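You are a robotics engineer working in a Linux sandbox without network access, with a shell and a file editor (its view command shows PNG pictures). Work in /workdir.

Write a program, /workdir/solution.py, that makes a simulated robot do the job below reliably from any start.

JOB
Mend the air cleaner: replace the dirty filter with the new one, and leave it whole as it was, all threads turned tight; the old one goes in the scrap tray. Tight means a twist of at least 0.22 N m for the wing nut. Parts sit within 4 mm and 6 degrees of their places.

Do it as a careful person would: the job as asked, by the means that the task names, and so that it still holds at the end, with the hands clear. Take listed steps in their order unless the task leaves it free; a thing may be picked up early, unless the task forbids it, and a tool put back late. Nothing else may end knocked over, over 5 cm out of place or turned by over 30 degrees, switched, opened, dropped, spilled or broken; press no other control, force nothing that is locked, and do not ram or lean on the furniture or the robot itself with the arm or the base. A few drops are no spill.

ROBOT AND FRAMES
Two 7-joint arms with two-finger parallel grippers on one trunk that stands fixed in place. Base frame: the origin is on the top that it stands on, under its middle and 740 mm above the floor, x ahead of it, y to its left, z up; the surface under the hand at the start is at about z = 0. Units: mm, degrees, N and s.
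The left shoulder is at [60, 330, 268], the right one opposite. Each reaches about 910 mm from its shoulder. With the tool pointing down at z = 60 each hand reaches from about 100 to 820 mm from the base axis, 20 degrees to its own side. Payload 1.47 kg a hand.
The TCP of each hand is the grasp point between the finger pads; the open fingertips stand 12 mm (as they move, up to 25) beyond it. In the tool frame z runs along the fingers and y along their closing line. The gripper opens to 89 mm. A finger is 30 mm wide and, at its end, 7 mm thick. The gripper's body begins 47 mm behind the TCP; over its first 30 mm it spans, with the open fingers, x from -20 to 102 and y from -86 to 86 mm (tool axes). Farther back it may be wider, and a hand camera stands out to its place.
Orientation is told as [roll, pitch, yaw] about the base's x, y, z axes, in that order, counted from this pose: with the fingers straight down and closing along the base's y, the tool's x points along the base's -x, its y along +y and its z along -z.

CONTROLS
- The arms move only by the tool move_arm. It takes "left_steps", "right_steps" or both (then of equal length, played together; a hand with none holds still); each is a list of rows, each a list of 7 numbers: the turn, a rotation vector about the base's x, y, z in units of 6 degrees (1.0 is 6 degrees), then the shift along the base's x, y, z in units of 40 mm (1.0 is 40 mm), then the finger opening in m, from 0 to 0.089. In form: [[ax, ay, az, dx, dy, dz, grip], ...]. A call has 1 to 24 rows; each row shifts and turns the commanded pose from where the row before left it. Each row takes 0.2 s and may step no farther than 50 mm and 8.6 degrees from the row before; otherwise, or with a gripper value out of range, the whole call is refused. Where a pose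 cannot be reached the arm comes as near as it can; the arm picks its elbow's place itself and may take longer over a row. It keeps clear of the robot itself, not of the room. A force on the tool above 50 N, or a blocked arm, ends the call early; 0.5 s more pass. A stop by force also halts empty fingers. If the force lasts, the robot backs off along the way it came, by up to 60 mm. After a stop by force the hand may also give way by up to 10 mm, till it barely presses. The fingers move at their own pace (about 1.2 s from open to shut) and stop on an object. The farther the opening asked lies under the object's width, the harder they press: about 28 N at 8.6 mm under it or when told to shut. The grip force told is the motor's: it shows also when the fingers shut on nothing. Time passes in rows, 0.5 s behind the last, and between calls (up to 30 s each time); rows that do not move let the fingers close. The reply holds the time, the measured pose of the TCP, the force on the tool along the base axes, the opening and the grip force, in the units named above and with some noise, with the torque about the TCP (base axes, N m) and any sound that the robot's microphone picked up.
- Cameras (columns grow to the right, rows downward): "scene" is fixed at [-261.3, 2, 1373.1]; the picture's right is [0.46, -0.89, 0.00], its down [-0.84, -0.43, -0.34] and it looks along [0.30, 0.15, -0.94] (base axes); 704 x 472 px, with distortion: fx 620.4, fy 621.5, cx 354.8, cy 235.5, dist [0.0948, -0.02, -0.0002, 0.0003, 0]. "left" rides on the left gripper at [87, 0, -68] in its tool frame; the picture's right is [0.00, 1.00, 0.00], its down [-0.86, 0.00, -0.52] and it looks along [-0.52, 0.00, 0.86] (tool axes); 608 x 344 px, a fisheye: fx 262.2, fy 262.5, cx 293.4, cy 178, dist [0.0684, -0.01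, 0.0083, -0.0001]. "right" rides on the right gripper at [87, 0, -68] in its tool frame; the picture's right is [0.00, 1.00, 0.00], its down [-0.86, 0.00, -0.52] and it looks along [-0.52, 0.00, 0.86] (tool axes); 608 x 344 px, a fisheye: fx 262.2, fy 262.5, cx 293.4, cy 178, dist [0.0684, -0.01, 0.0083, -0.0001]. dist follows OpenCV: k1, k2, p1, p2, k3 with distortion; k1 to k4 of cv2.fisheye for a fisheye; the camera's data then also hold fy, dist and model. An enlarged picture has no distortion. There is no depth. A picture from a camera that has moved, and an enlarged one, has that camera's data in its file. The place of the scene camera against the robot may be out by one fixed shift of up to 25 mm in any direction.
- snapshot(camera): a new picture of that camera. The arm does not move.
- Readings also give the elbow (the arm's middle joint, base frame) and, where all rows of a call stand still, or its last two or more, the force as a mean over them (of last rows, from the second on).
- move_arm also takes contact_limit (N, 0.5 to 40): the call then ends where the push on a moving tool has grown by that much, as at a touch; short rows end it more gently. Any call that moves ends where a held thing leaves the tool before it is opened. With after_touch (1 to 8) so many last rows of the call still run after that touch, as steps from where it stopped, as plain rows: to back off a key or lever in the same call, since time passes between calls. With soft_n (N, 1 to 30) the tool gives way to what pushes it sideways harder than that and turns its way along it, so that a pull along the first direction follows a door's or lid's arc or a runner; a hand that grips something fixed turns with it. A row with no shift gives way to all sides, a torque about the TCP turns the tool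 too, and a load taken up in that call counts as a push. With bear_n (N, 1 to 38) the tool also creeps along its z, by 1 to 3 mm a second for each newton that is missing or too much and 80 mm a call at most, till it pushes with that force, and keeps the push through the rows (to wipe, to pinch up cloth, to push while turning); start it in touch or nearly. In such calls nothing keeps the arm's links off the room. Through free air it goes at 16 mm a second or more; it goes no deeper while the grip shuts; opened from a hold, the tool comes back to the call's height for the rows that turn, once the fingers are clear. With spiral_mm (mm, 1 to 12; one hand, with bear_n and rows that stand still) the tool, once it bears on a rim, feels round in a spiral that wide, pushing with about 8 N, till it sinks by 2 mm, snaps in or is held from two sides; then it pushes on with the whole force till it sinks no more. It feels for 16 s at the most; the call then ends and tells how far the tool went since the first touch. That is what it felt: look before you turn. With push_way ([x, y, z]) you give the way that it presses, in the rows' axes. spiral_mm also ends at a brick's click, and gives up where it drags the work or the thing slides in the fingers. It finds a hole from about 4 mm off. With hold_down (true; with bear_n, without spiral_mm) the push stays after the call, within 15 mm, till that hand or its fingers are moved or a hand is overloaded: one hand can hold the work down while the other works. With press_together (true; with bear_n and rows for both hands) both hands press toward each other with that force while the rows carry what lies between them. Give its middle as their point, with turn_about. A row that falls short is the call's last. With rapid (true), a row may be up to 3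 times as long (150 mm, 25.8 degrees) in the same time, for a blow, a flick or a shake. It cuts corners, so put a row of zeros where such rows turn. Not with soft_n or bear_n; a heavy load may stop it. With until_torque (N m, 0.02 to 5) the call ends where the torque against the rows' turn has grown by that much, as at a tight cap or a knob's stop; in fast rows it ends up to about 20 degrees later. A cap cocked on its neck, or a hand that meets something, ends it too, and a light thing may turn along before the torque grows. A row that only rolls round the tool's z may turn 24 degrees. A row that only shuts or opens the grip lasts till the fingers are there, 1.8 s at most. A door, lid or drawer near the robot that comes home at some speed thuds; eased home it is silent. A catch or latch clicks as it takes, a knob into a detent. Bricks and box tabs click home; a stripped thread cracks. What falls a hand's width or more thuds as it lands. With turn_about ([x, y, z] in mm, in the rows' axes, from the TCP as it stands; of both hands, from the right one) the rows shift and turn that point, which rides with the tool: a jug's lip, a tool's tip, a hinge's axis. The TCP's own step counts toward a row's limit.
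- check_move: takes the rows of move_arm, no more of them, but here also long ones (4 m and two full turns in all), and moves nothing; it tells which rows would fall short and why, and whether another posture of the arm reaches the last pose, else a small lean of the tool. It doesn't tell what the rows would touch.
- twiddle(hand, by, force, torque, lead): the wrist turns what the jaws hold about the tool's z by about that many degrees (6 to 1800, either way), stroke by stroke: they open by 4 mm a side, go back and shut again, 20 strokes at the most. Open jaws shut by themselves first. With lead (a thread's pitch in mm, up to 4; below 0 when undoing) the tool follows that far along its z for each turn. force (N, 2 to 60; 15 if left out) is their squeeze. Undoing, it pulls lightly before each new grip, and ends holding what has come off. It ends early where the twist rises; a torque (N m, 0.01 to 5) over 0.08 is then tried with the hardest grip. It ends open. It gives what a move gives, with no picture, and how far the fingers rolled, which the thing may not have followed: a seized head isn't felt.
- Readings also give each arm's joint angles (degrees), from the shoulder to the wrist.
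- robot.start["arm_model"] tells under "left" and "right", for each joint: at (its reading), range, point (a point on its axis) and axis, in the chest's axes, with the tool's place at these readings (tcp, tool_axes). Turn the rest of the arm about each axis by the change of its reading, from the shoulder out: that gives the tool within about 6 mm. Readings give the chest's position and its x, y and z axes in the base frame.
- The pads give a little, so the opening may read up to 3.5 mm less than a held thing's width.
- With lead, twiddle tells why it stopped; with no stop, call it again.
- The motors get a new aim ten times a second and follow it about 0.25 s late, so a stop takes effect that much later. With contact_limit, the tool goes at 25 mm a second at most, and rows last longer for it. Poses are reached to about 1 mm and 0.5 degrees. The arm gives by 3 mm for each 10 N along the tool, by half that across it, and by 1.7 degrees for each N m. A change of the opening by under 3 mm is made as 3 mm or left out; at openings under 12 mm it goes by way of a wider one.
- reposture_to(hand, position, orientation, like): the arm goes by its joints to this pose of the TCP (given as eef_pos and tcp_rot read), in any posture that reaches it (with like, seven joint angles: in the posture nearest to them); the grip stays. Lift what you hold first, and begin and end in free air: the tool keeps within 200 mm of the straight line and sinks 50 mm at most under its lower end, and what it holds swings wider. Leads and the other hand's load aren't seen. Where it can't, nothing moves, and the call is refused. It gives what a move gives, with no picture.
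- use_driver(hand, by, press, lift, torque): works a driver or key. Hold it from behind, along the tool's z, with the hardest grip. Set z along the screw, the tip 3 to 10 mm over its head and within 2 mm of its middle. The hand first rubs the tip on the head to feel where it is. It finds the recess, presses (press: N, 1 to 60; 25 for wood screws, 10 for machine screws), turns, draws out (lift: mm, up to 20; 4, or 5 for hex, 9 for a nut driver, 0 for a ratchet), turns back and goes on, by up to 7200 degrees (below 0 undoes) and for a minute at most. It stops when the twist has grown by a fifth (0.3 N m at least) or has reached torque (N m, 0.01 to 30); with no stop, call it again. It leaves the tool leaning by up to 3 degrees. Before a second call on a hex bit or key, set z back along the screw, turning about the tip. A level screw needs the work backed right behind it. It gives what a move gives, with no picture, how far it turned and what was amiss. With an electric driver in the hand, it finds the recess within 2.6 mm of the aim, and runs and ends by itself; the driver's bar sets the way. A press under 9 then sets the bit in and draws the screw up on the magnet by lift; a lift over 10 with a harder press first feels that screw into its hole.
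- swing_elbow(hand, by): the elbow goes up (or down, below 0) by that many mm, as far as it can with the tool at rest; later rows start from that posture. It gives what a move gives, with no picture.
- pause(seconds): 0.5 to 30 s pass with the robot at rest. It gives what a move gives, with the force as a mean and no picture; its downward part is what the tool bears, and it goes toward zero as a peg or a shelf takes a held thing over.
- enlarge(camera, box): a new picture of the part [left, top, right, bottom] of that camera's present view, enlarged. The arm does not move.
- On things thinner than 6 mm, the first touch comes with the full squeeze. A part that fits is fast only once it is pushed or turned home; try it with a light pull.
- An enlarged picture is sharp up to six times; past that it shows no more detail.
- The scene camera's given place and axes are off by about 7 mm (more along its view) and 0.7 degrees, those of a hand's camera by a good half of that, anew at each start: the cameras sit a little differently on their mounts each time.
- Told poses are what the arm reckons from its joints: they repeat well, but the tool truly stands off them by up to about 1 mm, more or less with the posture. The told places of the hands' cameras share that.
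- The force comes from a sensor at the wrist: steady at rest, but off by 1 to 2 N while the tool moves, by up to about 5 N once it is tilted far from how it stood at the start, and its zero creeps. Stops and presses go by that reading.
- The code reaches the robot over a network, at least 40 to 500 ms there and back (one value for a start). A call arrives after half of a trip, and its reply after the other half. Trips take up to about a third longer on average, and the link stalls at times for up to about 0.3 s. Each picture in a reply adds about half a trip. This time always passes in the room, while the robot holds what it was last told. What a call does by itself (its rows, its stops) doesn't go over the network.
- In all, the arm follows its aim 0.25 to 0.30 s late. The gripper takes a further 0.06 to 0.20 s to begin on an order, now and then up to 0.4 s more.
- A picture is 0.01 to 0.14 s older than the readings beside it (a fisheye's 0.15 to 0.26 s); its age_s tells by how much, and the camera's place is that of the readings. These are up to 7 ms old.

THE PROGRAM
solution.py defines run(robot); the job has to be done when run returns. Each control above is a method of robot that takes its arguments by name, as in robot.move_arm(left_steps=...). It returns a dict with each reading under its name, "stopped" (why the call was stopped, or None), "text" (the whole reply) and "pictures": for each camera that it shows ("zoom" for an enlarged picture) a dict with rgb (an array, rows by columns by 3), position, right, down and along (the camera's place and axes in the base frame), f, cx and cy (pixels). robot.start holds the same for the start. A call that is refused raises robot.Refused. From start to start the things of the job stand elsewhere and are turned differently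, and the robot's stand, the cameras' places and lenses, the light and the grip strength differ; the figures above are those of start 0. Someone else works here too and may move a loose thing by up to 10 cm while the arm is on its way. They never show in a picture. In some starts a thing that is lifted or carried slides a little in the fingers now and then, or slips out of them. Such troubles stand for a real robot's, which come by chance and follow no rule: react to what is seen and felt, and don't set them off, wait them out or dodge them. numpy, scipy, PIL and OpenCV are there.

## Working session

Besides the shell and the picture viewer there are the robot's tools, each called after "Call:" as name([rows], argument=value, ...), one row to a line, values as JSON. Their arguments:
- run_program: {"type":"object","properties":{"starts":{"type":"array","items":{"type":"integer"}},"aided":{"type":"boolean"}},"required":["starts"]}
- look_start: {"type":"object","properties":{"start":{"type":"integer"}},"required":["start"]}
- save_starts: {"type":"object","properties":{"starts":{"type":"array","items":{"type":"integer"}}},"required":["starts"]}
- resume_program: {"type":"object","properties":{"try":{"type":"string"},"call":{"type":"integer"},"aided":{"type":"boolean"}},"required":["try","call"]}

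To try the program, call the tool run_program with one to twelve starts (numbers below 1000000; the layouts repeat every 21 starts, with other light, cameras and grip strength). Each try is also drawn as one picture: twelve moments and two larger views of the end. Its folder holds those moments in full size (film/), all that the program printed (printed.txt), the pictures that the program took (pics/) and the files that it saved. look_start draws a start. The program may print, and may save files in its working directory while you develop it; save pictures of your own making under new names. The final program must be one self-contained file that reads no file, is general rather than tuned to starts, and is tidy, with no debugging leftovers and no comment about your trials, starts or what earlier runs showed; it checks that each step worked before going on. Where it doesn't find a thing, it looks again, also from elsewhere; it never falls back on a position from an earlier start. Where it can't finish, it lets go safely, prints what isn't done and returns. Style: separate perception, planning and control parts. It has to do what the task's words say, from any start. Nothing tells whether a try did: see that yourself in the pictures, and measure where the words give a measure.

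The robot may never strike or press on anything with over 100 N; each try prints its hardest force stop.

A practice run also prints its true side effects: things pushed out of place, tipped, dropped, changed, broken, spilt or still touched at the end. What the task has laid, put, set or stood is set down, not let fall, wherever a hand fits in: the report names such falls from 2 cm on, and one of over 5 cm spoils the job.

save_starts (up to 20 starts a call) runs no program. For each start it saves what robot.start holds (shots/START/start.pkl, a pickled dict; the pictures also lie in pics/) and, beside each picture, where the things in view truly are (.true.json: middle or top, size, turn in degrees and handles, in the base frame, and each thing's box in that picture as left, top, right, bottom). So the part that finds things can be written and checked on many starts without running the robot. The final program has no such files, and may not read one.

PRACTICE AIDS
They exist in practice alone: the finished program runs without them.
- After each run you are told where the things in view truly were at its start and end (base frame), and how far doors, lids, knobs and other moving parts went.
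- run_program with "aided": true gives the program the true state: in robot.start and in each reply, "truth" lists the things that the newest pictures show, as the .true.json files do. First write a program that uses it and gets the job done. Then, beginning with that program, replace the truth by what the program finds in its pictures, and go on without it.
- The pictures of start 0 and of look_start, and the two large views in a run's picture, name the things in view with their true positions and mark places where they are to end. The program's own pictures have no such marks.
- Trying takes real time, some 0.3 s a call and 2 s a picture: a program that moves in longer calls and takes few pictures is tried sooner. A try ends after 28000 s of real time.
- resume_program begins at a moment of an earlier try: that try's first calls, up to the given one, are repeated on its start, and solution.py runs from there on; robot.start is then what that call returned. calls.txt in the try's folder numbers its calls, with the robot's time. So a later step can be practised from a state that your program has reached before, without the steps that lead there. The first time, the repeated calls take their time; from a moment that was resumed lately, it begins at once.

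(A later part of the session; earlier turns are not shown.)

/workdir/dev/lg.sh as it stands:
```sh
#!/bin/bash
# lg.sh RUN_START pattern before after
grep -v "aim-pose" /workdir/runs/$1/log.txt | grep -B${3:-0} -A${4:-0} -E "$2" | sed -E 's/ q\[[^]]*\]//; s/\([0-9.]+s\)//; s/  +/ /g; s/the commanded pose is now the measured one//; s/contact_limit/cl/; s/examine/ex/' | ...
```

```bash
cd /workdir; cat src/f_skills.py
```

```text
# ======================================================================================
# Control: finding, taking and setting down
# ======================================================================================

class Worker:
    """The skills of one hand among the things on the table."""

    TUCKED, SEARCH_HEIGHT, HIGH = 240.0, 230.0, 400.0

    def __init__(self, hand, layout, azimuths, rest_azimuth):
        self.hand, self.arm, self.layout, self.rest_azimuth = hand, hand.arm, layout, rest_azimuth
        self.lookouts = [self.arm.base + radius * toward(azimuth) for radius in (220, 390, 560)
                         for azimuth in np.arange(*azimuths, np.degrees(170 / radius))]

    def clear_of(self, pose, margin, headroom):
        """The pose at the height where hand and load pass over all that is within margin."""
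        return pose.at_height(lowest_clear(pose, self.hand.body, self.layout.relief(margin)) + headroom)

    def travel(self, goal):
        hand = self.hand
        headroom, step = (40, 40) if hand.load is None else (16, 25)
        hand.move(*plan_route(self.arm, self.layout, hand.aim, goal, hand.body, headroom), step=step)
        hand.straighten()

    def stand_over(self, place, z, twist):
        """Go straight over a place, or as near to that as there is reach and room."""
        azimuth, farthest = heading(place - self.arm.base), np.clip(apart(place, self.arm.base), self.TUCKED, 680)
        goals = [self.arm.pose(azimuth, radius, z, twist) for radius in np.arange(farthest, self.TUCKED - 1, -15)]
        goal = min(goals, key=lambda pose: self.layout.crowding(pose.apply(self.hand.body)))
        self.travel(goal.at_height(max(z, self.clear_of(goal, 20, 30).p[2])))

    def swing_to(self, azimuth, twist):
        """Draw the hand in, high over everything, and swing it round its base."""
        now = self.arm.polar(self.hand.aim)
        self.hand.move(self.hand.aim.at_height(max(now[Arm.Z], self.HIGH - 150 if PAN in self.layout.things else self.HIGH)))
        self.travel(self.arm.pose(now[Arm.AZIMUTH], self.TUCKED + 20, self.HIGH, np.clip(now[Arm.TWIST], -120, 120)))
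        self.travel(self.arm.pose(azimuth, self.TUCKED + 20, self.HIGH, twist))

    def withdraw(self):
        """Take the arm out of the other's way."""
        self.swing_to(self.rest_azimuth, 90)
        self.travel(self.arm.pose(self.rest_azimuth, 400, self.HIGH, 90))
        self.hand.straighten(slack=8)
        return True

    def plan_tool(self, poses, opening, twists=None, without=None):
        if twists is not None:
            poses = [pose for pose in poses if twists[0] <= self.arm.polar(pose)[Arm.TWIST] < twists[1]]
        return poses and best_tool_pose(self.arm, self.layout, poses, bulk(opening), self.hand.aim, without)

    def plan_grasp(self, part, grips=None, twists=None):
        """The first grip for which there is room and its tool pose, or two Nones."""
        for grip in grips or GRIPS[part]:
            tool = self.plan_tool(grip.tools(self.layout.things[part]), grip.opening, twists, part)
            if tool:
                return grip, tool
        return None, None

    def guesses(self, shape):
        """Where a thing may be: where it was last, then what looks like it round there, then anywhere."""
        layout, spots = self.layout, self.lookouts
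        if shape in layout.things:
            yield layout.things[shape]
        layout.lose(shape)
        if shape in layout.traces:
            trace = layout.traces[shape]
            spots = [trace, *sorted(spots, key=lambda spot: apart(spot, trace))]
        for spot in spots:
            self.stand_over(spot, self.SEARCH_HEIGHT, np.clip(self.hand.twist, -80, 80))
            view = self.hand.look(spot * [1, 1, 0], 125 + shape.radius)
            for sighting in sweep(shape, view, spot, [layout.relief(2)] + [layout.relief(8)] * (not shape.small)):
                if sighting.quality > LIKELY:
                    yield sighting.pose
                    layout.things.pop(shape, None)

    def examine_from_above(self, shape, guess, height):
        self.stand_over(guess.p, guess.p[2] + shape.height + height, np.clip(self.hand.twist, -80, 80))
        view = self.hand.look(shape.middle(guess), shape.radius + 24)
        return examine(shape, guess, view), view

    def examine_for_grasp(self, part, guess, twists):
        grip, tool = self.plan_grasp(part, twists=twists)
        if tool is None:
            return self.examine_from_above(part, guess, 80)
        self.travel(tool.raised(35 + 0.6 * part.radius))
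        self.hand.set_opening(grip.opening)
        view = self.hand.look(part.middle(guess), part.radius + 24)
        return examine(part, guess, view), view

    def find(self, shape, twists=None, to_grip=True):
        """Measure how a thing lies; one that is to be gripped is seen with the hand turned for that."""
        things = self.layout.things
        for guess in self.guesses(shape):
            for _ in range(3):
                things[shape] = guess
                sighting, view = (self.examine_for_grasp(shape, guess, twists) if to_grip
                                  else self.examine_from_above(shape, guess, 170))
                if sighting.quality < SURE:
                    break
                things[shape] = self.layout.rested(shape, sighting.pose, view)
                if np.linalg.norm(things[shape].p - guess.p) < 8 and abs(things[shape].tilt - guess.tilt) < 8:
                    return things[shape]
                guess = things[shape]
        raise Failure(f"the {shape.name} is nowhere to be seen")

    def calibrate(self, part, guess):
        """Look at a level part from several sides to correct the camera; gives its pose, or None."""
        views = []
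        self.layout.things[part] = guess
        for above, twist in ((200, -80), (110, -80), (110, 10), (110, 100)):
            self.stand_over(guess.p, guess.p[2] + part.height + above, twist)
            views.append(self.hand.look(part.middle(guess), part.radius + 35))
        self.layout.things[part] = self.hand.camera.calibrate(part, guess, views)
        return self.layout.things[part] or self.layout.things.pop(part)

    def grasp(self, part, grips=None, twists=None):
        """Shut the fingers on a part that has just been found."""
        hand, (grip, grasp) = self.hand, self.plan_grasp(part, grips, twists)
        if grasp is None:
            raise Setback(f"there is no room to grip the {part.name}")
        tallest = grasp.local(self.layout.things[part].apply(part.skin))[:, 2].min()
        ready = Pose(grasp.apply(UP * (tallest - 32)), grasp.r)
        if np.linalg.norm(turn_vector(ready.r @ hand.aim.r.T)) > 25:
            self.travel(ready)
        hand.set_opening(grip.opening)
        hand.move(ready, step=15)
        for _ in range(2):
            if not hand.feel(grasp, step=2.5, force=4):
                break
        if np.linalg.norm(hand.pose.p - grasp.p) > 2.5:
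            raise Setback(f"the fingers met something on their way round the {part.name}")
        self.shut(part, grip)

    def shut(self, part, grip):
        self.hand.grip = grip
        self.hand.set_opening(0)
        if abs(self.hand.gap - grip.gap) > 3:
            self.release()
            raise Setback(f"the fingers did not shut on the {part.name} as they should")

    def lift(self, part):
        """Raise a gripped part until it is clear of what it sat on."""
        hand = self.hand
        hand.load, hand.hold = part, hand.pose.inverse() @ self.layout.things.pop(part)
        clear = self.clear_of(hand.aim, 6, 10)
        for _ in range(3):
            if not hand.feel(clear, step=4, force=12):
                return
        raise Setback(f"the {part.name} does not come free")

    def check_hold(self):
        """Measure how the load sits in the fingers; gives its pose."""
        hand, part = self.hand, self.hand.load
        view = hand.look(part.middle(hand.load_pose), part.radius + 18)
        sighting = examine_held(part, hand.load_pose, view)
        if sighting.quality > LIKELY:
            hand.hold = hand.pose.inverse() @ sighting.pose
        return hand.load_pose

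    def carry(self, place, twists=None):
        """Bring the load level over a place; gives the tool's pose for setting it there."""
        hand, part = self.hand, self.hand.load
        tool = self.plan_tool([standing(part, hand.hold, place, yaw) for yaw in range(0, 360, 10)],
                              hand.grip.opening, twists)
        if not tool:
            raise Setback(f"there is no room to set down the {part.name}")
        self.travel(self.clear_of(tool, 36, 14))
        for _ in range(2):
            held = self.check_hold()
            tool = standing(part, hand.hold, place, held.yaw)
            hand.settle(self.clear_of(tool, 8, 4))
            if held.tilt < 4:
                break
        return tool

    def lower(self, tool):
        """Lower the load until it touches; gives how far that is above the tool's pose."""
        hand = self.hand
        for _ in range(4):
            before = hand.pose.p[2]
            if not hand.feel(hand.aim.at_height(tool.p[2] - 6)):
                raise Setback(f"the {hand.load.name} found nothing to rest on")
            if hand.pose.p[2] < tool.p[2] + 2 or hand.pose.p[2] > before - 1:
                break
        return hand.pose.p[2] - tool.p[2]

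    def set_down(self, place):
        """Set the load on a place and let go.

        A load that stops too high has either slid in the fingers or caught on the stud.
        """
        hand, part = self.hand, self.hand.load
        tool = self.carry(place)
        if self.lower(tool) > 2.5:
            yaw = self.check_hold().yaw
            tool = standing(part, hand.hold, place, yaw)
        if hand.pose.p[2] > tool.p[2] + 2.5 and apart(place, self.layout.things[PAN].p) < 10:
            hand.stand(6, bear_n=6, spiral_mm=4)
            hand.ease()
            self.lower(tool)
        if hand.pose.p[2] > tool.p[2] + 4:
            raise Setback(f"the {part.name} stopped short of its place")
        self.release()

    def release(self):
        """Open the fingers and draw them back; a part that was stood down aslant will tip upright."""
        hand = self.hand
        if hand.load is not None:
            self.layout.things[hand.load] = upright(hand.load_pose.p, hand.load_pose.yaw)
        hand.let_go()
        hand.move(Pose(hand.aim.apply(-35 * UP), hand.aim.r), step=15)

    def recover(self):
        """After a setback, note what the fingers hold and get up into free air."""
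        hand, part = self.hand, self.hand.load
        hand.load, height = None, hand.aim.p[2] + 20
        hand.stand()
        if part is not None and hand.gap > 4:
            hand.load = part
        elif part is not None:
            self.layout.traces[part], height = hand.load_pose.p, max(height, self.SEARCH_HEIGHT)
        elif hand.opening == 0:
            hand.let_go()
        hand.follow([hand.aim.at_height(height)], step=15)
```

```bash
cd /workdir; cat src/g_job.py; cat dev/hooks.py; cat dev/x2.py; cat dev/ed.py
```

```text
# ======================================================================================
# Control: the job
# ======================================================================================

class Job:
    """The steps of the filter change, each checked before the next begins."""

    TRIES = 12
    THREAD_PITCH = 1.0
    STROKE = (-80.0, 100.0)
    TIGHT = 0.45

    def __init__(self, robot):
        link = Link(robot)
        left, right = Hand(link, "left"), Hand(link, "right")
        self.layout = Layout([left.arm.base, right.arm.base, link.readings["chest position"]])
        self.left = Worker(left, self.layout, (-50, 100), rest_azimuth=140)
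        self.right = Worker(right, self.layout, (-5, 90), rest_azimuth=5)
        self.parking = None

    def steps(self):
        """Each step's name, the hand that does it and an attempt that tells whether it is done."""
        left, right = self.left, self.right
        return [("draw the left hand back", left, left.withdraw),
                ("find the things", right, self.survey),
                ("take off the wing nut", right, lambda: self.park(NUT)),
                ("take off the washer", right, lambda: self.park(WASHER)),
                ("take off the lid", right, lambda: self.park(LID)),
                ("put the dirty filter in the scrap tray", right, self.scrap_filter),
                ("make room for the left hand", right, right.withdraw),
                ("find the new filter", left, self.find_new_filter),
                ("put the new filter in", left, lambda: self.seat(left, NEW_FILTER, 5)),
                ("take the left hand away", left, left.withdraw),
                ("see that the new filter is seated", right, lambda: self.seat(right, NEW_FILTER)),
                ("put the lid back", right, lambda: self.seat(right, LID)),
                ("put the washer back", right, lambda: self.seat(right, WASHER)),
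                ("screw the wing nut tight", right, self.fit_nut),
                ("see that the air cleaner is whole", right, self.inspect),
                ("take the right hand away", right, right.withdraw)]

    def persist(self, worker, attempt):
        """Repeat an attempt until it reports success."""
        trouble = "a part would not stay as it was put"
        for _ in range(self.TRIES):
            try:
                if attempt():
                    return
            except Setback as setback:
                trouble = str(setback)
                print(f"  {trouble}; trying again")
                worker.recover()
        raise Failure(trouble)

    def place_of(self, part):
        return self.layout.things[PAN].p + SEAT[part] * UP

    # ---- finding the things

    def survey(self):
        right, views = self.right, []
        for lookout in ((50, 426), (20, 400), (70, 380)):
            right.hand.move(right.hand.aim.at_height(Worker.HIGH))
            for twist in (130, 40, -50, -135):
                right.travel(right.arm.pose(*lookout, Worker.HIGH, twist))
                views.append(right.hand.look())
            right.hand.camera.learn_table_colour(views)
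            if self.find_cleaner(views) and self.find_surroundings(views):
                return True
        if not self.parking or TRAY not in self.layout.things:
            raise Failure("the air cleaner, the scrap tray or room for the parts was not seen")
        return True

    def find_cleaner(self, views):
        things = self.layout.things
        for sighting in [] if PAN in things else survey_for(LID, views, SEAT[LID], 5)[:2]:
            if self.right.calibrate(LID, sighting.pose.at_height(SEAT[LID])):
                things[PAN] = things[LID].at_height(0)
                things.update({part: upright(self.place_of(part)) for part in (DIRTY_FILTER, WASHER, NUT)})
                break
        return PAN in things

    def find_surroundings(self, views):
        layout = self.layout
        for view in views:
            layout.note_bare(view)
        for shape, step, yaws in ((NEW_FILTER, 5, [0]), (TRAY, 9, range(0, 90, 6)), (LEAFLET, 13, range(-40, 41, 5))):
            for sighting in [] if shape in layout.things else survey_for(shape, views, 0, step, yaws)[:1]:
                layout.things[shape] = sighting.pose
        self.parking = choose_parking(self.right.arm, layout, layout.things[PAN].p, (LID, NUT, WASHER))
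        return self.parking and TRAY in layout.things and LEAFLET in layout.things

    def find_new_filter(self):
        left = self.left
        left.swing_to(45, 90)
        left.hand.camera.learn_table_colour([left.hand.look()])
        return left.calibrate(NEW_FILTER, upright(left.find(NEW_FILTER).p).at_height(0))

    # ---- moving the parts

    def take(self, worker, part):
        if part is NUT and self.layout.on_stud(self.layout.things[NUT]):
            self.unscrew()
        else:
            worker.grasp(part)
        worker.lift(part)

    def bring(self, worker, part, place, slack):
        """Tell whether a part stands level within slack mm of a place; if not, put it there."""
        if worker.hand.load is None:
            pose = worker.find(part)
            if apart(pose.p, place) < slack and abs(pose.p[2] - place[2]) < 2.5 and pose.tilt < 4:
                return True
            self.take(worker, part)
        worker.set_down(self.parking[LID] if part.small and not worker.hand.holds_squarely else place)
        return False

    def park(self, part):
        return self.bring(self.right, part, self.parking[part], 40)

    def seat(self, worker, part, slack=2.5):
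        return self.bring(worker, part, self.place_of(part), slack)

    def scrap_filter(self):
        tray = self.right.find(TRAY, to_grip=False) if self.right.hand.load is None else self.layout.things[TRAY]
        return self.bring(self.right, DIRTY_FILTER, tray.at_height(TRAY_FLOOR).p, 25)

    def inspect(self):
        for part, slack in ((LID, 2.5), (NUT, 3.5)):
            pose = self.right.find(part, to_grip=part is NUT)
            if np.linalg.norm(pose.p - self.place_of(part)) > slack or pose.tilt > 4:
                raise Setback(f"the {part.name} does not sit as it should")
        return True

    # ---- the wing nut

    def grip_on_stud(self, grip, twists):
        """Take the nut that has just been found on the stud; gives its pose in the tool's frame."""
        things, hand = self.layout.things, self.right.hand
        things[NUT] = upright(things[PAN].p + things[NUT].p[2] * UP, things[NUT].yaw)
        self.right.grasp(NUT, [grip], twists)
        hand.ease()
        return hand.pose.inverse() @ things[NUT]

    def regrip(self, half_turn):
        """Open, turn back by half a turn and take the wing tips again, following the thread's rise."""
        hand = self.right.hand
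        hand.let_go()
        hand.roll(-half_turn)
        upright_again = 0.5 * turn_vector(turn_between(hand.pose.axis, -UP))
        hand.play([np.r_[UP * self.THREAD_PITCH * half_turn / 360, upright_again]])
        self.right.shut(NUT, NUT_TIPS)

    def thread_holds(self):
        """Pull lightly at the gripped nut."""
        hand = self.right.hand
        pull = np.r_[UP * (2.4 + hand.GIVE[2] * hand.push()[2]), 0, 0, 0]
        hand.play([pull])
        holds = hand.push()[2] < -1.5
        hand.play([-pull])
        return holds

    def unscrew(self):
        """Undo the nut that has just been found on the stud, and keep it in the fingers."""
        right, hand, (low, high) = self.right, self.right.hand, self.STROKE
        if self.layout.things[NUT].p[2] < SEAT[NUT] + 3:
            self.grip_on_stud(NUT_FLATS, (-115, 65))
            hand.roll(80, rate=6)
            right.release()
            right.find(NUT, twists=self.STROKE)
        hold = self.grip_on_stud(NUT_TIPS, self.STROKE)
        for _ in range(40):
            hand.roll(high - hand.twist, rate=18)
            self.layout.things[NUT] = hand.pose @ hold
            if abs(hand.gap - NUT_TIPS.gap) > 3:
                raise Setback("the fingers slipped off the wings")
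            if not self.thread_holds():
                return
            self.regrip(high - low)
        raise Setback("the wing nut does not come off")

    def start_thread(self):
        """Press the gripped nut lightly on the stud and turn it until the thread has taken."""
        hand, (low, high) = self.right.hand, self.STROKE
        for _ in range(5):
            if self.thread_holds():
                return
            if hand.twist < low + 20:
                self.regrip(low - high)
            hand.stand(6, bear_n=5, soft_n=1)
            hand.roll(low - hand.twist, rate=15, bear_n=5, soft_n=1)
            hand.ease()
        raise Setback("the thread does not take")

    def spin_down(self, hold):
        """Run the gripped nut down until it meets the washer, and let go."""
        hand, (low, high) = self.right.hand, self.STROKE
        for _ in range(40):
            if hand.twist < low + 20:
                self.regrip(low - high)
                hand.ease()
            met = hand.roll(low - hand.twist, rate=15, until_torque=0.12)
            self.layout.things[NUT] = hand.pose @ hold
            if met or abs(hand.gap - NUT_TIPS.gap) > 3:
                break
        self.right.release()

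    def tighten(self):
        """Turn the nut by its flats; tells whether it then withstands the torque of a tight nut."""
        hand = self.right.hand
        self.grip_on_stud(NUT_FLATS, (-30, 150))
        for _ in range(30):
            if hand.roll(-18, rate=1.5, until_torque=self.TIGHT):
                hand.roll(-1)
            hand.stand()
            torque = hand.reading("wrist_torque")[2]
            if torque >= self.TIGHT or hand.twist < -130:
                break
        hand.roll(4)
        self.right.release()
        print(f"  the wing nut takes {torque:.2f} N m")
        return torque >= self.TIGHT

    def put_nut_on(self):
        """Start the nut on the stud; one that is not held squarely is stood on the table for a new grip."""
        right, hand, high = self.right, self.right.hand, self.STROKE[1]
        if hand.holds_squarely:
            tool = right.carry(self.place_of(NUT), twists=(high - 10, high + 1))
        if not hand.holds_squarely:
            right.set_down(self.parking[LID])
            return
        right.lower(tool)
        hold, self.layout.things[NUT] = hand.hold, hand.load_pose
        self.start_thread()
        self.layout.things[NUT] = hand.pose @ hold
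        right.release()

    def fit_nut(self):
        right = self.right
        if right.hand.load is None and self.layout.on_stud(right.find(NUT)):
            hold = self.grip_on_stud(NUT_TIPS, self.STROKE)
            self.start_thread()
            self.spin_down(hold)
            return self.layout.on_stud(right.find(NUT)) and self.tighten()
        if right.hand.load is None:
            self.take(right, NUT)
        self.put_nut_on()
        return False

    # ---- giving up

    def let_go_safely(self):
        """Set down whatever is still held where it is, and raise the hands."""
        for worker in (self.left, self.right):
            hand = worker.hand
            try:
                if hand.load is not None:
                    hand.feel(hand.aim.at_height(15), step=3)
                if hand.aim.p[2] < 250:
                    worker.release()
                    hand.move(hand.aim.raised(80))
            except Setback as setback:
                print(f"  {setback}")


def run(robot):
    job = Job(robot)
    steps = job.steps()
    for number, (name, worker, attempt) in enumerate(steps):
        try:
            job.persist(worker, attempt)
        except (Failure, Setback) as reason:
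            job.let_go_safely()
            print(f"Stopped, because {reason}. Not done: " + "; ".join(step[0] for step in steps[number:]) + ".")
            return
        print(f"Done: {name}.")


# ---------------- development hooks (not part of the final program)
import time as _time, functools as _ft
np.set_printoptions(precision=1,suppress=True,linewidth=200)
_Q=[]; _N=[0]; _TRUTH={}
import builtins as _b
def print(*a):
    s=' '.join(map(str,a))
    with open('log.txt','a') as f: f.write(s+'\n')
    if s.startswith('Stopped') : _b.print(s[:110])
_TN={'new filter':'new filter','dirty filter':'dirty filter','lid':'air cleaner lid','washer':'sealing washer','wing nut':'wing nut','scrap tray':'scrap tray','leaflet':'air cleaner leaflet'}
_call=Link.call
def _logged(self,control,**a):
    _N[0]+=1
    r=_call(self,control,**a)
    t=r.get('truth')
    if t is not None:
        _TRUTH.clear(); _TRUTH.update({x['name']:x for x in (t['things'] if isinstance(t,dict) else t)})
    if control in('move_arm','reposture_to'):
        h=a.get('hand') or ('left' if 'left_steps' in a else 'right')
        extra=' | '.join(l for l in r['text'].split('\n') if l and not l.startswith(('left_','right_','chest','clock','right joints')))
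        extra=extra.split('| ',1)[1] if '| ' in extra else '' if 'joints allow' in extra else extra
        opts={k:v for k,v in a.items() if k in('contact_limit','bear_n','spiral_mm','until_torque')}
        print(f"      #{_N[0]} {h[0]} {'REPOS' if control[0]=='r' else len(a[h+'_steps'])} {opts or ''} p{r[h+'_eef_pos']} r{r[h+'_tcp_rot']} F{r[h+'_contact_force']} T{r[h+'_wrist_torque'][2]} g{r[h+'_finger_gap']} q{np.round(r[h+'_joint angles']).astype(int).tolist()} {extra[:200]}")
    return r
Link.call=_logged
_play=Hand.play
def _play2(self,steps,**o):
    r=_play(self,steps,**o); print('      #   aim-pose',(self.aim.p-self.pose.p).round(1).tolist()); return r
Hand.play=_play2
def _tr(shape):
    t=_TRUTH.get(_TN.get(shape.name))
    return '' if t is None else f"  TRUE {t['centre']} z{t.get('foot_top_z')} tilt {t.get('tilt')} yaw {t.get('yaw')}"
def _d(s): return f'{s.pose.p.round(2)} tilt {s.pose.tilt:.1f} yaw {heading(s.pose.r[:,0]):.0f} q {s.quality:.2f}'
def _wrapv(name):
    f=globals()[name]
    def g(shape,*a,**k):
        t=_time.process_time(); _Q.append(name); s=f(shape,*a,**k); _Q.pop()
        if 'survey_for' in _Q: return s
        txt=_d(s) if isinstance(s,Sighting) else ' / '.join(_d(x) for x in (s[:2] if name=='sweep' else s[:1]+[y for y in s if apart(y.pose.p,s[0].pose.p)>20][:1]))
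        print(f'   @{_N[0]} {name} {shape.name}: {txt} ({_time.process_time()-t:.1f}s){_tr(shape)}'); return s
    globals()[name]=g
for _n in('examine','examine_held','sweep','survey_for'): _wrapv(_n)
_cal=Camera.calibrate
def _cal2(self,shape,guess,views):
    _Q.append('survey_for'); p=_cal(self,shape,guess,views); _Q.pop(); print('   calib',None if p is None else p.p.round(2).tolist(),self.correction.p,turn_vector(self.correction.r).round(2).tolist(),'colour',self.table_colour.round(2).tolist(),[(fit(shape,p,v,LEVEL).pose.p-p.p).round(1).tolist() for v in views] if p else ''); return p
Camera.calibrate=_cal2
_cp=choose_parking
def choose_parking(*a):
    r=_cp(*a); print('   far corner',a[1].far_corner,'parking',r and {k.name:v[:2].tolist() for k,v in r.items()}); return r


# ---- drop test: drop PART at random moments of its carry, again and again
import os
def _droptest(robot,part,n,seed):
    job=Job(robot); rng=np.random.default_rng(seed+int(abs(robot.start['right_eef_pos'][0])*10)+int(robot.start['pictures']['scene']['rgb'].sum())%9973)
    armed=[None]; count=[0]; tr=Worker.travel
    def travel(self,goal):
        hand=self.hand
        if hand.load is not None and armed[0] is not None and hand.load is part and hand.holds_squarely and apart(goal.p,hand.aim.p)>100:
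            share,armed[0]=armed[0],None
            poses=plan_route(self.arm,self.layout,hand.aim,goal,hand.body,16)
            k=max(int(share*len(poses)),1); hand.move(*poses[:k],step=25); count[0]+=1
            lp=hand.load_pose; hand.opening=hand.grip.gap+7; load,hand.load=hand.load,None
            hand.stand(1); hand.follow([hand.aim.raised(45)]); hand.set_opening(0); hand.load=load
            print(f'DROP {count[0]} {part.name} from {lp.p}'); _first[0]=True
            raise Setback('(injected)')
        tr(self,goal)
    Worker.travel=travel
    _first=[False]; lk=Hand.look
    def look(self,*a):
        v=lk(self,*a)
        if _first[0]: _first[0]=False; t=_TRUTH.get(_TN[part.name]); print('LANDED',t and (t['centre'],t['tilt'],t['yaw'],t['foot_top_z']))
        return v
    Hand.look=look
    right,left=job.right,job.left
    try:
        for name,worker,attempt in job.steps():
            key={NUT:'take off the wing nut',WASHER:'take off the washer',LID:'take off the lid',DIRTY_FILTER:'put the dirty filter in the scrap tray',NEW_FILTER:'put the new filter in'}[part]
            if name!=key: job.persist(worker,attempt); continue
            if part is NEW_FILTER: home=job.layout.things[part].at_height(0).p
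            job.persist(worker,attempt)
            for i in range(n):
                if part is NUT:
                    def there():
                        if right.hand.load is None:
                            if job.layout.on_stud(right.find(NUT)): return True
                            job.take(right,NUT)
                        job.put_nut_on(); return False
                else: there=lambda: job.seat(worker,part,5)
                back=attempt if part is not NEW_FILTER else lambda: job.bring(left,part,home,20)
                for a in ((there,back) if part is not NEW_FILTER else (back,there)):
                    armed[0]=rng.uniform(.03,.97); job.persist(worker,a); print('RECOVERED')
            break
    except (Failure,Setback) as e: print('Stopped, because',e)
    _b.print('drops',count[0])
def sub(f,a,b,cnt=1):
    s=open(f).read(); assert a in s,(f,a); open(f,'w').write(s.replace(a,b) if cnt==0 else s.replace(a,b,cnt))
def between(f,a,b,new):
    s=open(f).read(); i=s.index(a); j=s.index(b,i) if b else len(s); open(f,'w').write(s[:i]+new+s[j:])
G,S,V,P,C,K,J=['/workdir/src/'+n+'.py' for n in 'a_geometry b_shapes c_vision d_planning e_control f_skills g_job'.split()]; H='/workdir/dev/hooks.py'
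```

```bash
cd /workdir; dev/lg.sh 025_start19 "DROP|LANDED|RECOVERED|trying again|Stopped|sweep|examine" 0 0 190 | tail -50; echo; tail -30 runs/025_start19/log.txt | grep -v aim-pose | cut -c1-330
```

```text
 @39 ex wing nut: [156.5 171.3 95.8] tilt 0.0 yaw 90 q 0.83 TRUE [157.0, 170.0, 107.0] z[95.0, 119.0] tilt 0 yaw -90.0
--
 @55 ex wing nut: [156.4 171. 96.4] tilt 0.0 yaw 153 q 0.69 TRUE [157.0, 170.0, 107.0] z[95.0, 119.0] tilt 0 yaw -28.0
--
 @169 ex_held wing nut: [310. 170.4 78.4] tilt 0.0 yaw -108 q 0.71 TRUE [310.0, 170.0, 91.0] z[79.0, 103.0] tilt 0 yaw -108.0
--
 @180 ex wing nut: [308.7 169.8 0.3] tilt 0.0 yaw -108 q 0.83 TRUE [309.0, 169.0, 12.0] z[0.0, 24.0] tilt 0 yaw -108.0
--
 @183 ex wing nut: [308.7 169.7 0.7] tilt 0.0 yaw -108 q 0.82 TRUE [309.0, 169.0, 12.0] z[0.0, 24.0] tilt 0 yaw -108.0
--
DROP 1 wing nut from [197.9 175.5 121.9]
 (injected); trying again
--
LANDED ([229.0, 171.0, 75.0], 90, 101.0, [68.0, 82.0])
 @196 sweep wing nut: [217.1 170.4 74.7] tilt 90.4 yaw 100 q 0.73 / [158. 199.8 101. ] tilt 89.8 yaw -1 q 0.45 TRUE [229.0, 171.0, 75.0] z[68.0, 82.0] tilt 90 yaw 101.0
--
 @200 ex wing nut: [216.2 170.2 74.7] tilt 88.8 yaw -79 q 0.79 TRUE [229.0, 171.0, 75.0] z[68.0, 82.0] tilt 90 yaw 101.0
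--
 the right hand did not get where it was sent; trying again
--
 the right hand did not get where it was sent; trying again
--
 the right hand did not get where it was sent; trying again
--
 the right hand did not get where it was sent; trying again
--
 the right hand did not get where it was sent; trying again
--
 the right hand did not get where it was sent; trying again
--
 the right hand did not get where it was sent; trying again
--
 the right hand did not get where it was sent; trying again
--
 the right hand did not get where it was sent; trying again
--
 the right hand did not get where it was sent; trying again
--
 the right hand did not get where it was sent; trying again
--
Stopped, because the right hand did not get where it was sent

      #227 r 3  p[416.3, -259.6, 59.5] r[1.3, 66.9, -170.0] F[0.8, -1.7, 0.1] T0.25 g46.0 q[118, -4, -106, 174, -175, 62, 175] right hand out of reach, approached as far as the arm can: row 1 (row 1: joint 5, 7 at its end (1 is at the shoulder); short by 15.0 mm and 2.0 degrees)
  the right hand did not get where it was sent; trying again
      #228 r 3  p[416.5, -259.2, 59.6] r[1.4, 66.9, -170.0] F[0.9, -1.5, 0.1] T0.23 g46.0 q[118, -4, -106, 174, -175, 62, 175] 
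      #229 r 2  p[416.4, -258.8, 61.9] r[1.3, 66.9, -170.0] F[0.9, -1.6, 0.1] T0.25 g46.0 q[104, -3, -92, 174, -175, 61, 176] right hand out of reach, approached as far as the arm can: row 1 (row 1: joint 5, 7 at its end (1 is at the shoulder); short by 8.0 mm and 0.0 degrees)
      #230 r 3  p[416.8, -259.9, 60.8] r[1.4, 67.0, -170.0] F[1.0, -1.6, 0.3] T0.25 g46.0 q[112, -3, -100, 174, -175, 62, 175] right hand out of reach, approached as far as the arm can: row 1 (row 1: joint 5, 7 at its end (1 is at the shoulder); short by 14.0 mm and 2.0 degrees)
  the right hand did not get where it was sent; trying again
      #231 r 3  p[416.7, -259.8, 60.8] r[1.4, 66.9, -170.0] F[0.9, -1.4, 0.1] T0.23 g46.0 q[111, -3, -100, 174, -175, 62, 175] 
      #232 r 2  p[416.6, -260.1, 63.0] r[1.4, 66.9, -170.0] F[1.0, -1.5, 0.3] T0.24 g46.0 q[97, -4, -86, 174, -175, 61, 175] right hand out of reach, approached as far as the arm can: row 1 (row 1: joint 5, 7 at its end (1 is at the shoulder); short by 8.0 mm and 0.0 degrees)
      #233 r 3  p[417.2, -260.8, 61.0] r[1.4, 67.0, -170.0] F[1.0, -1.7, 0.4] T0.26 g46.0 q[112, -3, -101, 174, -176, 62, 175] right hand out of reach, approached as far as the arm can: row 1 (row 1: joint 5, 7 at its end (1 is at the shoulder); short by 13.0 mm and 1.0 degrees)
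  the right hand did not get where it was sent; trying again
      #234 r 3  p[417.0, -260.8, 60.9] r[1.4, 67.0, -170.0] F[0.9, -1.7, 0.3] T0.26 g46.0 q[112, -3, -100, 174, -176, 62, 175] 
      #235 r 2  p[417.0, -260.5, 63.7] r[1.3, 67.5, -170.1] F[1.0, -1.7, 0.2] T0.26 g46.0 q[100, -3, -88, 174, -176, 62, 176] right hand out of reach, approached as far as the arm can: row 1 (row 1: joint 5, 7 at its end (1 is at the shoulder); short by 8.0 mm and 0.0 degrees)
      #236 r 3  p[417.2, -261.7, 61.6] r[1.3, 67.5, -170.1] F[0.9, -1.4, 0.3] T0.23 g46.0 q[116, -3, -104, 174, -176, 62, 176] right hand out of reach, approached as far as the arm can: row 1 (row 1: joint 5, 7 at its end (1 is at the shoulder); short by 13.0 mm and 1.0 degrees)
  the right hand did not get where it was sent; trying again
      #237 r 3  p[417.2, -261.8, 61.7] r[1.3, 67.5, -170.1] F[0.8, -1.6, 0.4] T0.25 g46.0 q[115, -3, -104, 174, -176, 62, 176] 
      #238 r 2  p[417.7, -262.0, 63.8] r[1.3, 67.6, -170.1] F[0.9, -1.7, 0.5] T0.26 g46.0 q[102, -3, -91, 174, -176, 62, 176] right hand out of reach, approached as far as the arm can: row 1 (row 1: joint 5, 7 at its end (1 is at the shoulder); short by 8.0 mm and 0.0 degrees)
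Stopped, because the right hand did not get where it was sent
```

```bash
cd /workdir; dev/lg.sh 025_start20 "DROP|LANDED|RECOVERED|trying again|Stopped|sweep|examine" 0 0 190 | sed -n '1,40p'; echo;  dev/lg.sh 025_start13 "DROP|LANDED|RECOVERED|trying again|Stopped|sweep" 0 0 190 | head -30
```

```text
 @39 ex wing nut: [158. 170.7 96.7] tilt 0.0 yaw 90 q 0.79 TRUE [157.0, 170.0, 107.0] z[95.0, 119.0] tilt 0 yaw -90.0
--
 @50 ex wing nut: [158. 169.8 95.3] tilt 0.0 yaw 150 q 0.68 TRUE [157.0, 170.0, 107.0] z[95.0, 119.0] tilt 0 yaw -30.0
--
 @172 ex_held wing nut: [309.2 170.8 82.1] tilt 0.0 yaw 110 q 0.79 TRUE [310.0, 172.0, 95.0] z[83.0, 107.0] tilt 0 yaw -70.0
--
 @182 ex wing nut: [310.9 170.4 -0.2] tilt 0.0 yaw 110 q 0.82 TRUE [310.0, 171.0, 12.0] z[0.0, 24.0] tilt 0 yaw -70.0
--
 @185 ex wing nut: [311.1 170.5 -0.3] tilt 0.0 yaw 110 q 0.83 TRUE [310.0, 171.0, 12.0] z[0.0, 24.0] tilt 0 yaw -70.0
--
DROP 1 wing nut from [263.5 175.7 83.8]
 (injected); trying again
--
LANDED ([271.0, 176.0, 14.0], 31, 1.0, [-8.0, 36.0])
 @198 sweep wing nut: [186.1 190.4 93.6] tilt 90.4 yaw -58 q 0.44 / [273.4 189.8 56.9] tilt 2.1 yaw 16 q 0.40 TRUE [271.0, 176.0, 14.0] z[-8.0, 36.0] tilt 31 yaw 1.0
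--
 @202 ex wing nut: [173.4 188.3 92.6] tilt 84.4 yaw 123 q 0.21 TRUE [271.0, 176.0, 14.0] z[-8.0, 36.0] tilt 31 yaw 1.0
--
 @206 ex wing nut: [281.8 180.1 46.8] tilt 0.0 yaw 17 q 0.25 TRUE [271.0, 176.0, 14.0] z[-8.0, 36.0] tilt 31 yaw 1.0
--
 @209 ex wing nut: [170.3 170.6 96.9] tilt 0.0 yaw -76 q 0.11 TRUE [271.0, 176.0, 14.0] z[-8.0, 36.0] tilt 31 yaw 1.0
--
 @212 sweep wing nut: [270.8 176. -0.3] tilt 2.8 yaw 87 q 0.50 / [421.1 116.1 31. ] tilt 89.2 yaw 28 q 0.39 TRUE [271.0, 176.0, 14.0] z[-8.0, 36.0] tilt 31 yaw 1.0
--
 @215 ex wing nut: [267.9 162.1 1.4] tilt 0.0 yaw -100 q 0.26 TRUE [271.0, 176.0, 14.0] z[-8.0, 36.0] tilt 31 yaw 1.0
--
 @218 ex wing nut: [429.3 114.7 30.4] tilt 90.5 yaw -161 q 0.34 TRUE [271.0, 176.0, 14.0] z[-8.0, 36.0] tilt 31 yaw 1.0
--
 @221 ex wing nut: [239. 250.1 82.1] tilt 17.9 yaw 135 q 0.20 TRUE [271.0, 176.0, 14.0] z[-8.0, 36.0] tilt 31 yaw 1.0
--
 @224 sweep wing nut: [162.5 199. 99.6] tilt 84.3 yaw -6 q 0.45 / [137.2 185.3 101.9] tilt 90.1 yaw 61 q 0.42 TRUE [271.0, 176.0, 14.0] z[-8.0, 36.0] tilt 31 yaw 1.0
--
 @227 ex wing nut: [168.7 203. 106.9] tilt 91.8 yaw -10 q 0.33 TRUE [271.0, 176.0, 14.0] z[-8.0, 36.0] tilt 31 yaw 1.0
--
 @230 ex wing nut: [141.9 175.8 85.5] tilt 86.2 yaw 75 q 0.32 TRUE [271.0, 176.0, 14.0] z[-8.0, 36.0] tilt 31 yaw 1.0
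--
 @233 ex wing nut: [ 23.7 187.2 -8.7] tilt 74.7 yaw 39 q 0.22 TRUE [271.0, 176.0, 14.0] z[-8.0, 36.0] tilt 31 yaw 1.0
--
 @236 sweep wing nut: [155.8 147.9 109.9] tilt 89.1 yaw 127 q 0.48 / [81.9 87. -0.4] tilt 1.1 yaw 164 q 0.45 TRUE [271.0, 176.0, 14.0] z[-8.0, 36.0] tilt 31 yaw 1.0
--

DROP 1 wing nut from [318.5 10.6 55.7]
 (injected); trying again
--
LANDED ([286.0, 43.0, 7.0], 90, 163.0, [0.0, 14.0])
 @194 sweep wing nut: [281. 30.8 7.1] tilt 94.3 yaw 163 q 0.89 / [309.8 -7.3 47.8] tilt 86.7 yaw -34 q 0.43 TRUE [286.0, 43.0, 7.0] z[0.0, 14.0] tilt 90 yaw 163.0
--
RECOVERED
--
DROP 2 wing nut from [356.6 -81.7 55.3]
 (injected); trying again
--
LANDED ([357.0, -81.0, 12.0], 0, -130.0, [0.0, 24.0])
 @281 sweep wing nut: [356.3 -80.5 -0.3] tilt 0.6 yaw 51 q 0.72 / [329.7 -22.1 47. ] tilt 89.9 yaw -70 q 0.44 TRUE [357.0, -81.0, 12.0] z[0.0, 24.0] tilt 0 yaw -130.0
--
RECOVERED
--
DROP 3 wing nut from [ 368.1 -264.4 15.7]
 (injected); trying again
--
LANDED ([368.0, -265.0, 12.0], 0, -134.0, [0.0, 24.0])
 @336 sweep wing nut: [ 367.8 -265.3 -0.5] tilt 2.7 yaw 47 q 0.78 / [ 328.6 -223.8 41.6] tilt 81.6 yaw -137 q 0.45 TRUE [368.0, -265.0, 12.0] z[0.0, 24.0] tilt 0 yaw -134.0
--
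RECOVERED
--
DROP 4 wing nut from [336. -6.6 54.9]
 (injected); trying again
--
LANDED ([336.0, -7.0, 12.0], 0, 61.0, [0.0, 24.0])
 @396 sweep wing nut: [337.3 -7.1 -0.3] tilt 1.4 yaw 67 q 0.56 / [346.2 59.2 69. ] tilt 91.0 yaw 170 q 0.40 TRUE [336.0, -7.0, 12.0] z[0.0, 24.0] tilt 0 yaw 61.0
--
```

```bash
cd /workdir; ls runs/025_start20 runs/025_start20/pics | head -80; cat dev/m.py; cat dev/t.py; dev/lg.sh 025_start20 "trying again|Stopped|examine" 0 0 190 | tail -30
```

```text
runs/025_start20:
calls.txt
film
film.png
log.txt
pics
printed.txt
solution.py

runs/025_start20/pics:
000_left.json
000_left.png
000_right.json
000_right.png
000_scene.json
000_scene.png
015_right.json
015_right.png
019_right.json
019_right.png
023_right.json
023_right.png
027_right.json
027_right.png
033_zoom.json
033_zoom.png
037_zoom.json
037_zoom.png
041_zoom.json
041_zoom.png
045_zoom.json
045_zoom.png
050_zoom.json
050_zoom.png
065_zoom.json
065_zoom.png
205_zoom.json
205_zoom.png
215_zoom.json
215_zoom.png
219_zoom.json
219_zoom.png
233_zoom.json
233_zoom.png
238_zoom.json
238_zoom.png
242_zoom.json
242_zoom.png
246_zoom.json
246_zoom.png
249_zoom.json
249_zoom.png
252_zoom.json
252_zoom.png
256_zoom.json
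256_zoom.png
259_zoom.json
259_zoom.png
262_zoom.json
262_zoom.png
266_zoom.json
266_zoom.png
269_zoom.json
269_zoom.png
272_zoom.json
272_zoom.png
275_zoom.json
275_zoom.png
279_zoom.json
279_zoom.png
282_zoom.json
282_zoom.png
286_zoom.json
286_zoom.png
289_zoom.json
289_zoom.png
293_zoom.json
293_zoom.png
296_zoom.json
296_zoom.png
import sys,glob,cv2,numpy as np,os
# montage: m.py run pattern-or-numbers... 
run=sys.argv[1]
d=sorted(glob.glob(f'/workdir/runs/{run}*'))[-1] if not os.path.isdir(run) else run
fs=sorted(glob.glob(d+'/pics/*.png'),key=lambda f:int(os.path.basename(f).split('_')[0]))
args=sys.argv[2:]; W=400; cols=3
for a in list(args):
    if a.startswith('w='): W=int(a[2:]); args.remove(a)
    if a.startswith('c='): cols=int(a[2:]); args.remove(a)
sel=[]
for a in args:
    if a.isdigit(): sel+=[f for f in fs if int(os.path.basename(f).split('_')[0])==int(a)]
    elif '-' in a and a.replace('-','').isdigit():
        lo,hi=map(int,a.split('-')); sel+=[f for f in fs if lo<=int(os.path.basename(f).split('_')[0])<=hi]
    else: sel+=[f for f in fs if a in f]
if not args: sel=[f for f in fs if '000_' not in f]
ims=[]
for f in sel:
    im=cv2.imread(f); h,w=im.shape[:2]; im=cv2.resize(im,(W,int(h*W/w)),interpolation=cv2.INTER_AREA)
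    cv2.putText(im,os.path.basename(f)[:-4],(4,16),0,.55,(0,255,255),1); ims.append(im)
rows=[]
for i in range(0,len(ims),cols):
    r=ims[i:i+cols]; H=max(x.shape[0] for x in r)
    r=[np.pad(x,((0,H-x.shape[0]),(0,0),(0,0))) for x in r]+[np.zeros((H,W,3),np.uint8)]*(cols-len(r)); rows.append(np.hstack(r))
cv2.imwrite('/workdir/dev/v.png',np.vstack(rows)); print(d,len(ims))
# dev helpers on top of the sources
import glob,json,time,pickle,os,sys
for f in sorted(glob.glob('/workdir/src/*.py')): exec(compile(open(f).read(),f,'exec'))
np.set_printoptions(precision=2,suppress=True,linewidth=200)
MOUNT0=Pose([-2.28,-1.12,5.47],turn([-.26,-.23,.26]).T)
CAMTOOL=Pose([87,0,-68.],np.column_stack([[0,1.,0],[-.8557,0,-.5175],[-.5175,0,.8557]]))
def loadpic(path):
    c=json.load(open(path+'.json')); c['rgb']=cv2.imread(path+'.png')[:,:,::-1].copy(); return c
def runpic(run,n): return loadpic(glob.glob(f'/workdir/runs/{run}_*/pics/{n:03d}_*.png')[0][:-4])
def mkview(p,cam,gap=88.7):
    v=View(p,cam,None,gap); v.tool=v.told@CAMTOOL.inverse(); v.rgb=p['rgb']; return v
def draw(v,*pairs,text=''):
    im=np.clip(v.rgb[:,:,::-1]*(140/np.percentile(v.rgb,70)),0,255).astype(np.uint8).copy()
    for shape,pose in pairs:
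        pts,_=v.visible_edges(shape,pose)
        for u,w in v.project(pose.apply(pts[::2])):
            if abs(u)<3000 and abs(w)<3000: cv2.circle(im,(int(round(u*8)),int(round(w*8))),7,(0,255,0),-1,cv2.LINE_AA,3)
    cv2.putText(im,text,(4,22),0,.8,(0,255,255),2); return im
def sheet(ims,cols=4,w=400,name='v'):
    ims=[cv2.resize(i,(w,int(i.shape[0]*w/i.shape[1])),interpolation=cv2.INTER_AREA) for i in ims]; rows=[]
    for i in range(0,len(ims),cols):
        r=ims[i:i+cols]; H=max(x.shape[0] for x in r)
        rows.append(np.hstack([np.pad(x,((0,H-x.shape[0]),(0,0),(0,0))) for x in r]+[np.zeros((H,w,3),np.uint8)]*(cols-len(r))))
    cv2.imwrite(f'/workdir/dev/{name}.png',np.vstack(rows))
def newcam(corr=None,col=(.2,.35)):
    c=Camera(loadpic('/workdir/shots/0/pics/000_right'),tool_down([385.7,69.9,328],-.1)); c.correction=corr or c.correction; c.table_colour=np.array(col); return c
def desc(s): return f'{s.pose.p.round(2)} tilt {s.pose.tilt:.1f} yaw {heading(s.pose.r[:,0]):.1f} q {s.quality:.2f}'
 @289 ex wing nut: [474.4 127.1 56. ] tilt 111.3 yaw 145 q 0.46 TRUE [271.0, 176.0, 14.0] z[-8.0, 36.0] tilt 31 yaw 1.0
 there is no room to grip the wing nut; trying again
--
 @294 ex wing nut: [477. 124.7 51.2] tilt 112.5 yaw 148 q 0.47 TRUE [271.0, 176.0, 14.0] z[-8.0, 36.0] tilt 31 yaw 1.0
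 there is no room to grip the wing nut; trying again
--
 @299 ex wing nut: [476.7 125.4 50.6] tilt 111.0 yaw 149 q 0.46 TRUE [271.0, 176.0, 14.0] z[-8.0, 36.0] tilt 31 yaw 1.0
 there is no room to grip the wing nut; trying again
--
 @304 ex wing nut: [476.6 125.3 52.6] tilt 111.5 yaw 149 q 0.47 TRUE [271.0, 176.0, 14.0] z[-8.0, 36.0] tilt 31 yaw 1.0
 there is no room to grip the wing nut; trying again
--
 @309 ex wing nut: [476.3 125.4 52. ] tilt 111.2 yaw 148 q 0.47 TRUE [271.0, 176.0, 14.0] z[-8.0, 36.0] tilt 31 yaw 1.0
 there is no room to grip the wing nut; trying again
--
 @314 ex wing nut: [474.7 126.8 55.5] tilt 112.1 yaw 145 q 0.46 TRUE [271.0, 176.0, 14.0] z[-8.0, 36.0] tilt 31 yaw 1.0
 there is no room to grip the wing nut; trying again
--
 @319 ex wing nut: [472.3 130.2 66. ] tilt 111.3 yaw 144 q 0.46 TRUE [271.0, 176.0, 14.0] z[-8.0, 36.0] tilt 31 yaw 1.0
--
 @322 ex wing nut: [472.9 129.3 65.4] tilt 112.0 yaw 145 q 0.47 TRUE [271.0, 176.0, 14.0] z[-8.0, 36.0] tilt 31 yaw 1.0
 there is no room to grip the wing nut; trying again
--
 @327 ex wing nut: [472.9 129.4 65.5] tilt 112.6 yaw 144 q 0.47 TRUE [271.0, 176.0, 14.0] z[-8.0, 36.0] tilt 31 yaw 1.0
 there is no room to grip the wing nut; trying again
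--
 @332 ex wing nut: [472.7 129.6 66.4] tilt 112.4 yaw 144 q 0.48 TRUE [271.0, 176.0, 14.0] z[-8.0, 36.0] tilt 31 yaw 1.0
 there is no room to grip the wing nut; trying again
--
Stopped, because there is no room to grip the wing nut
```

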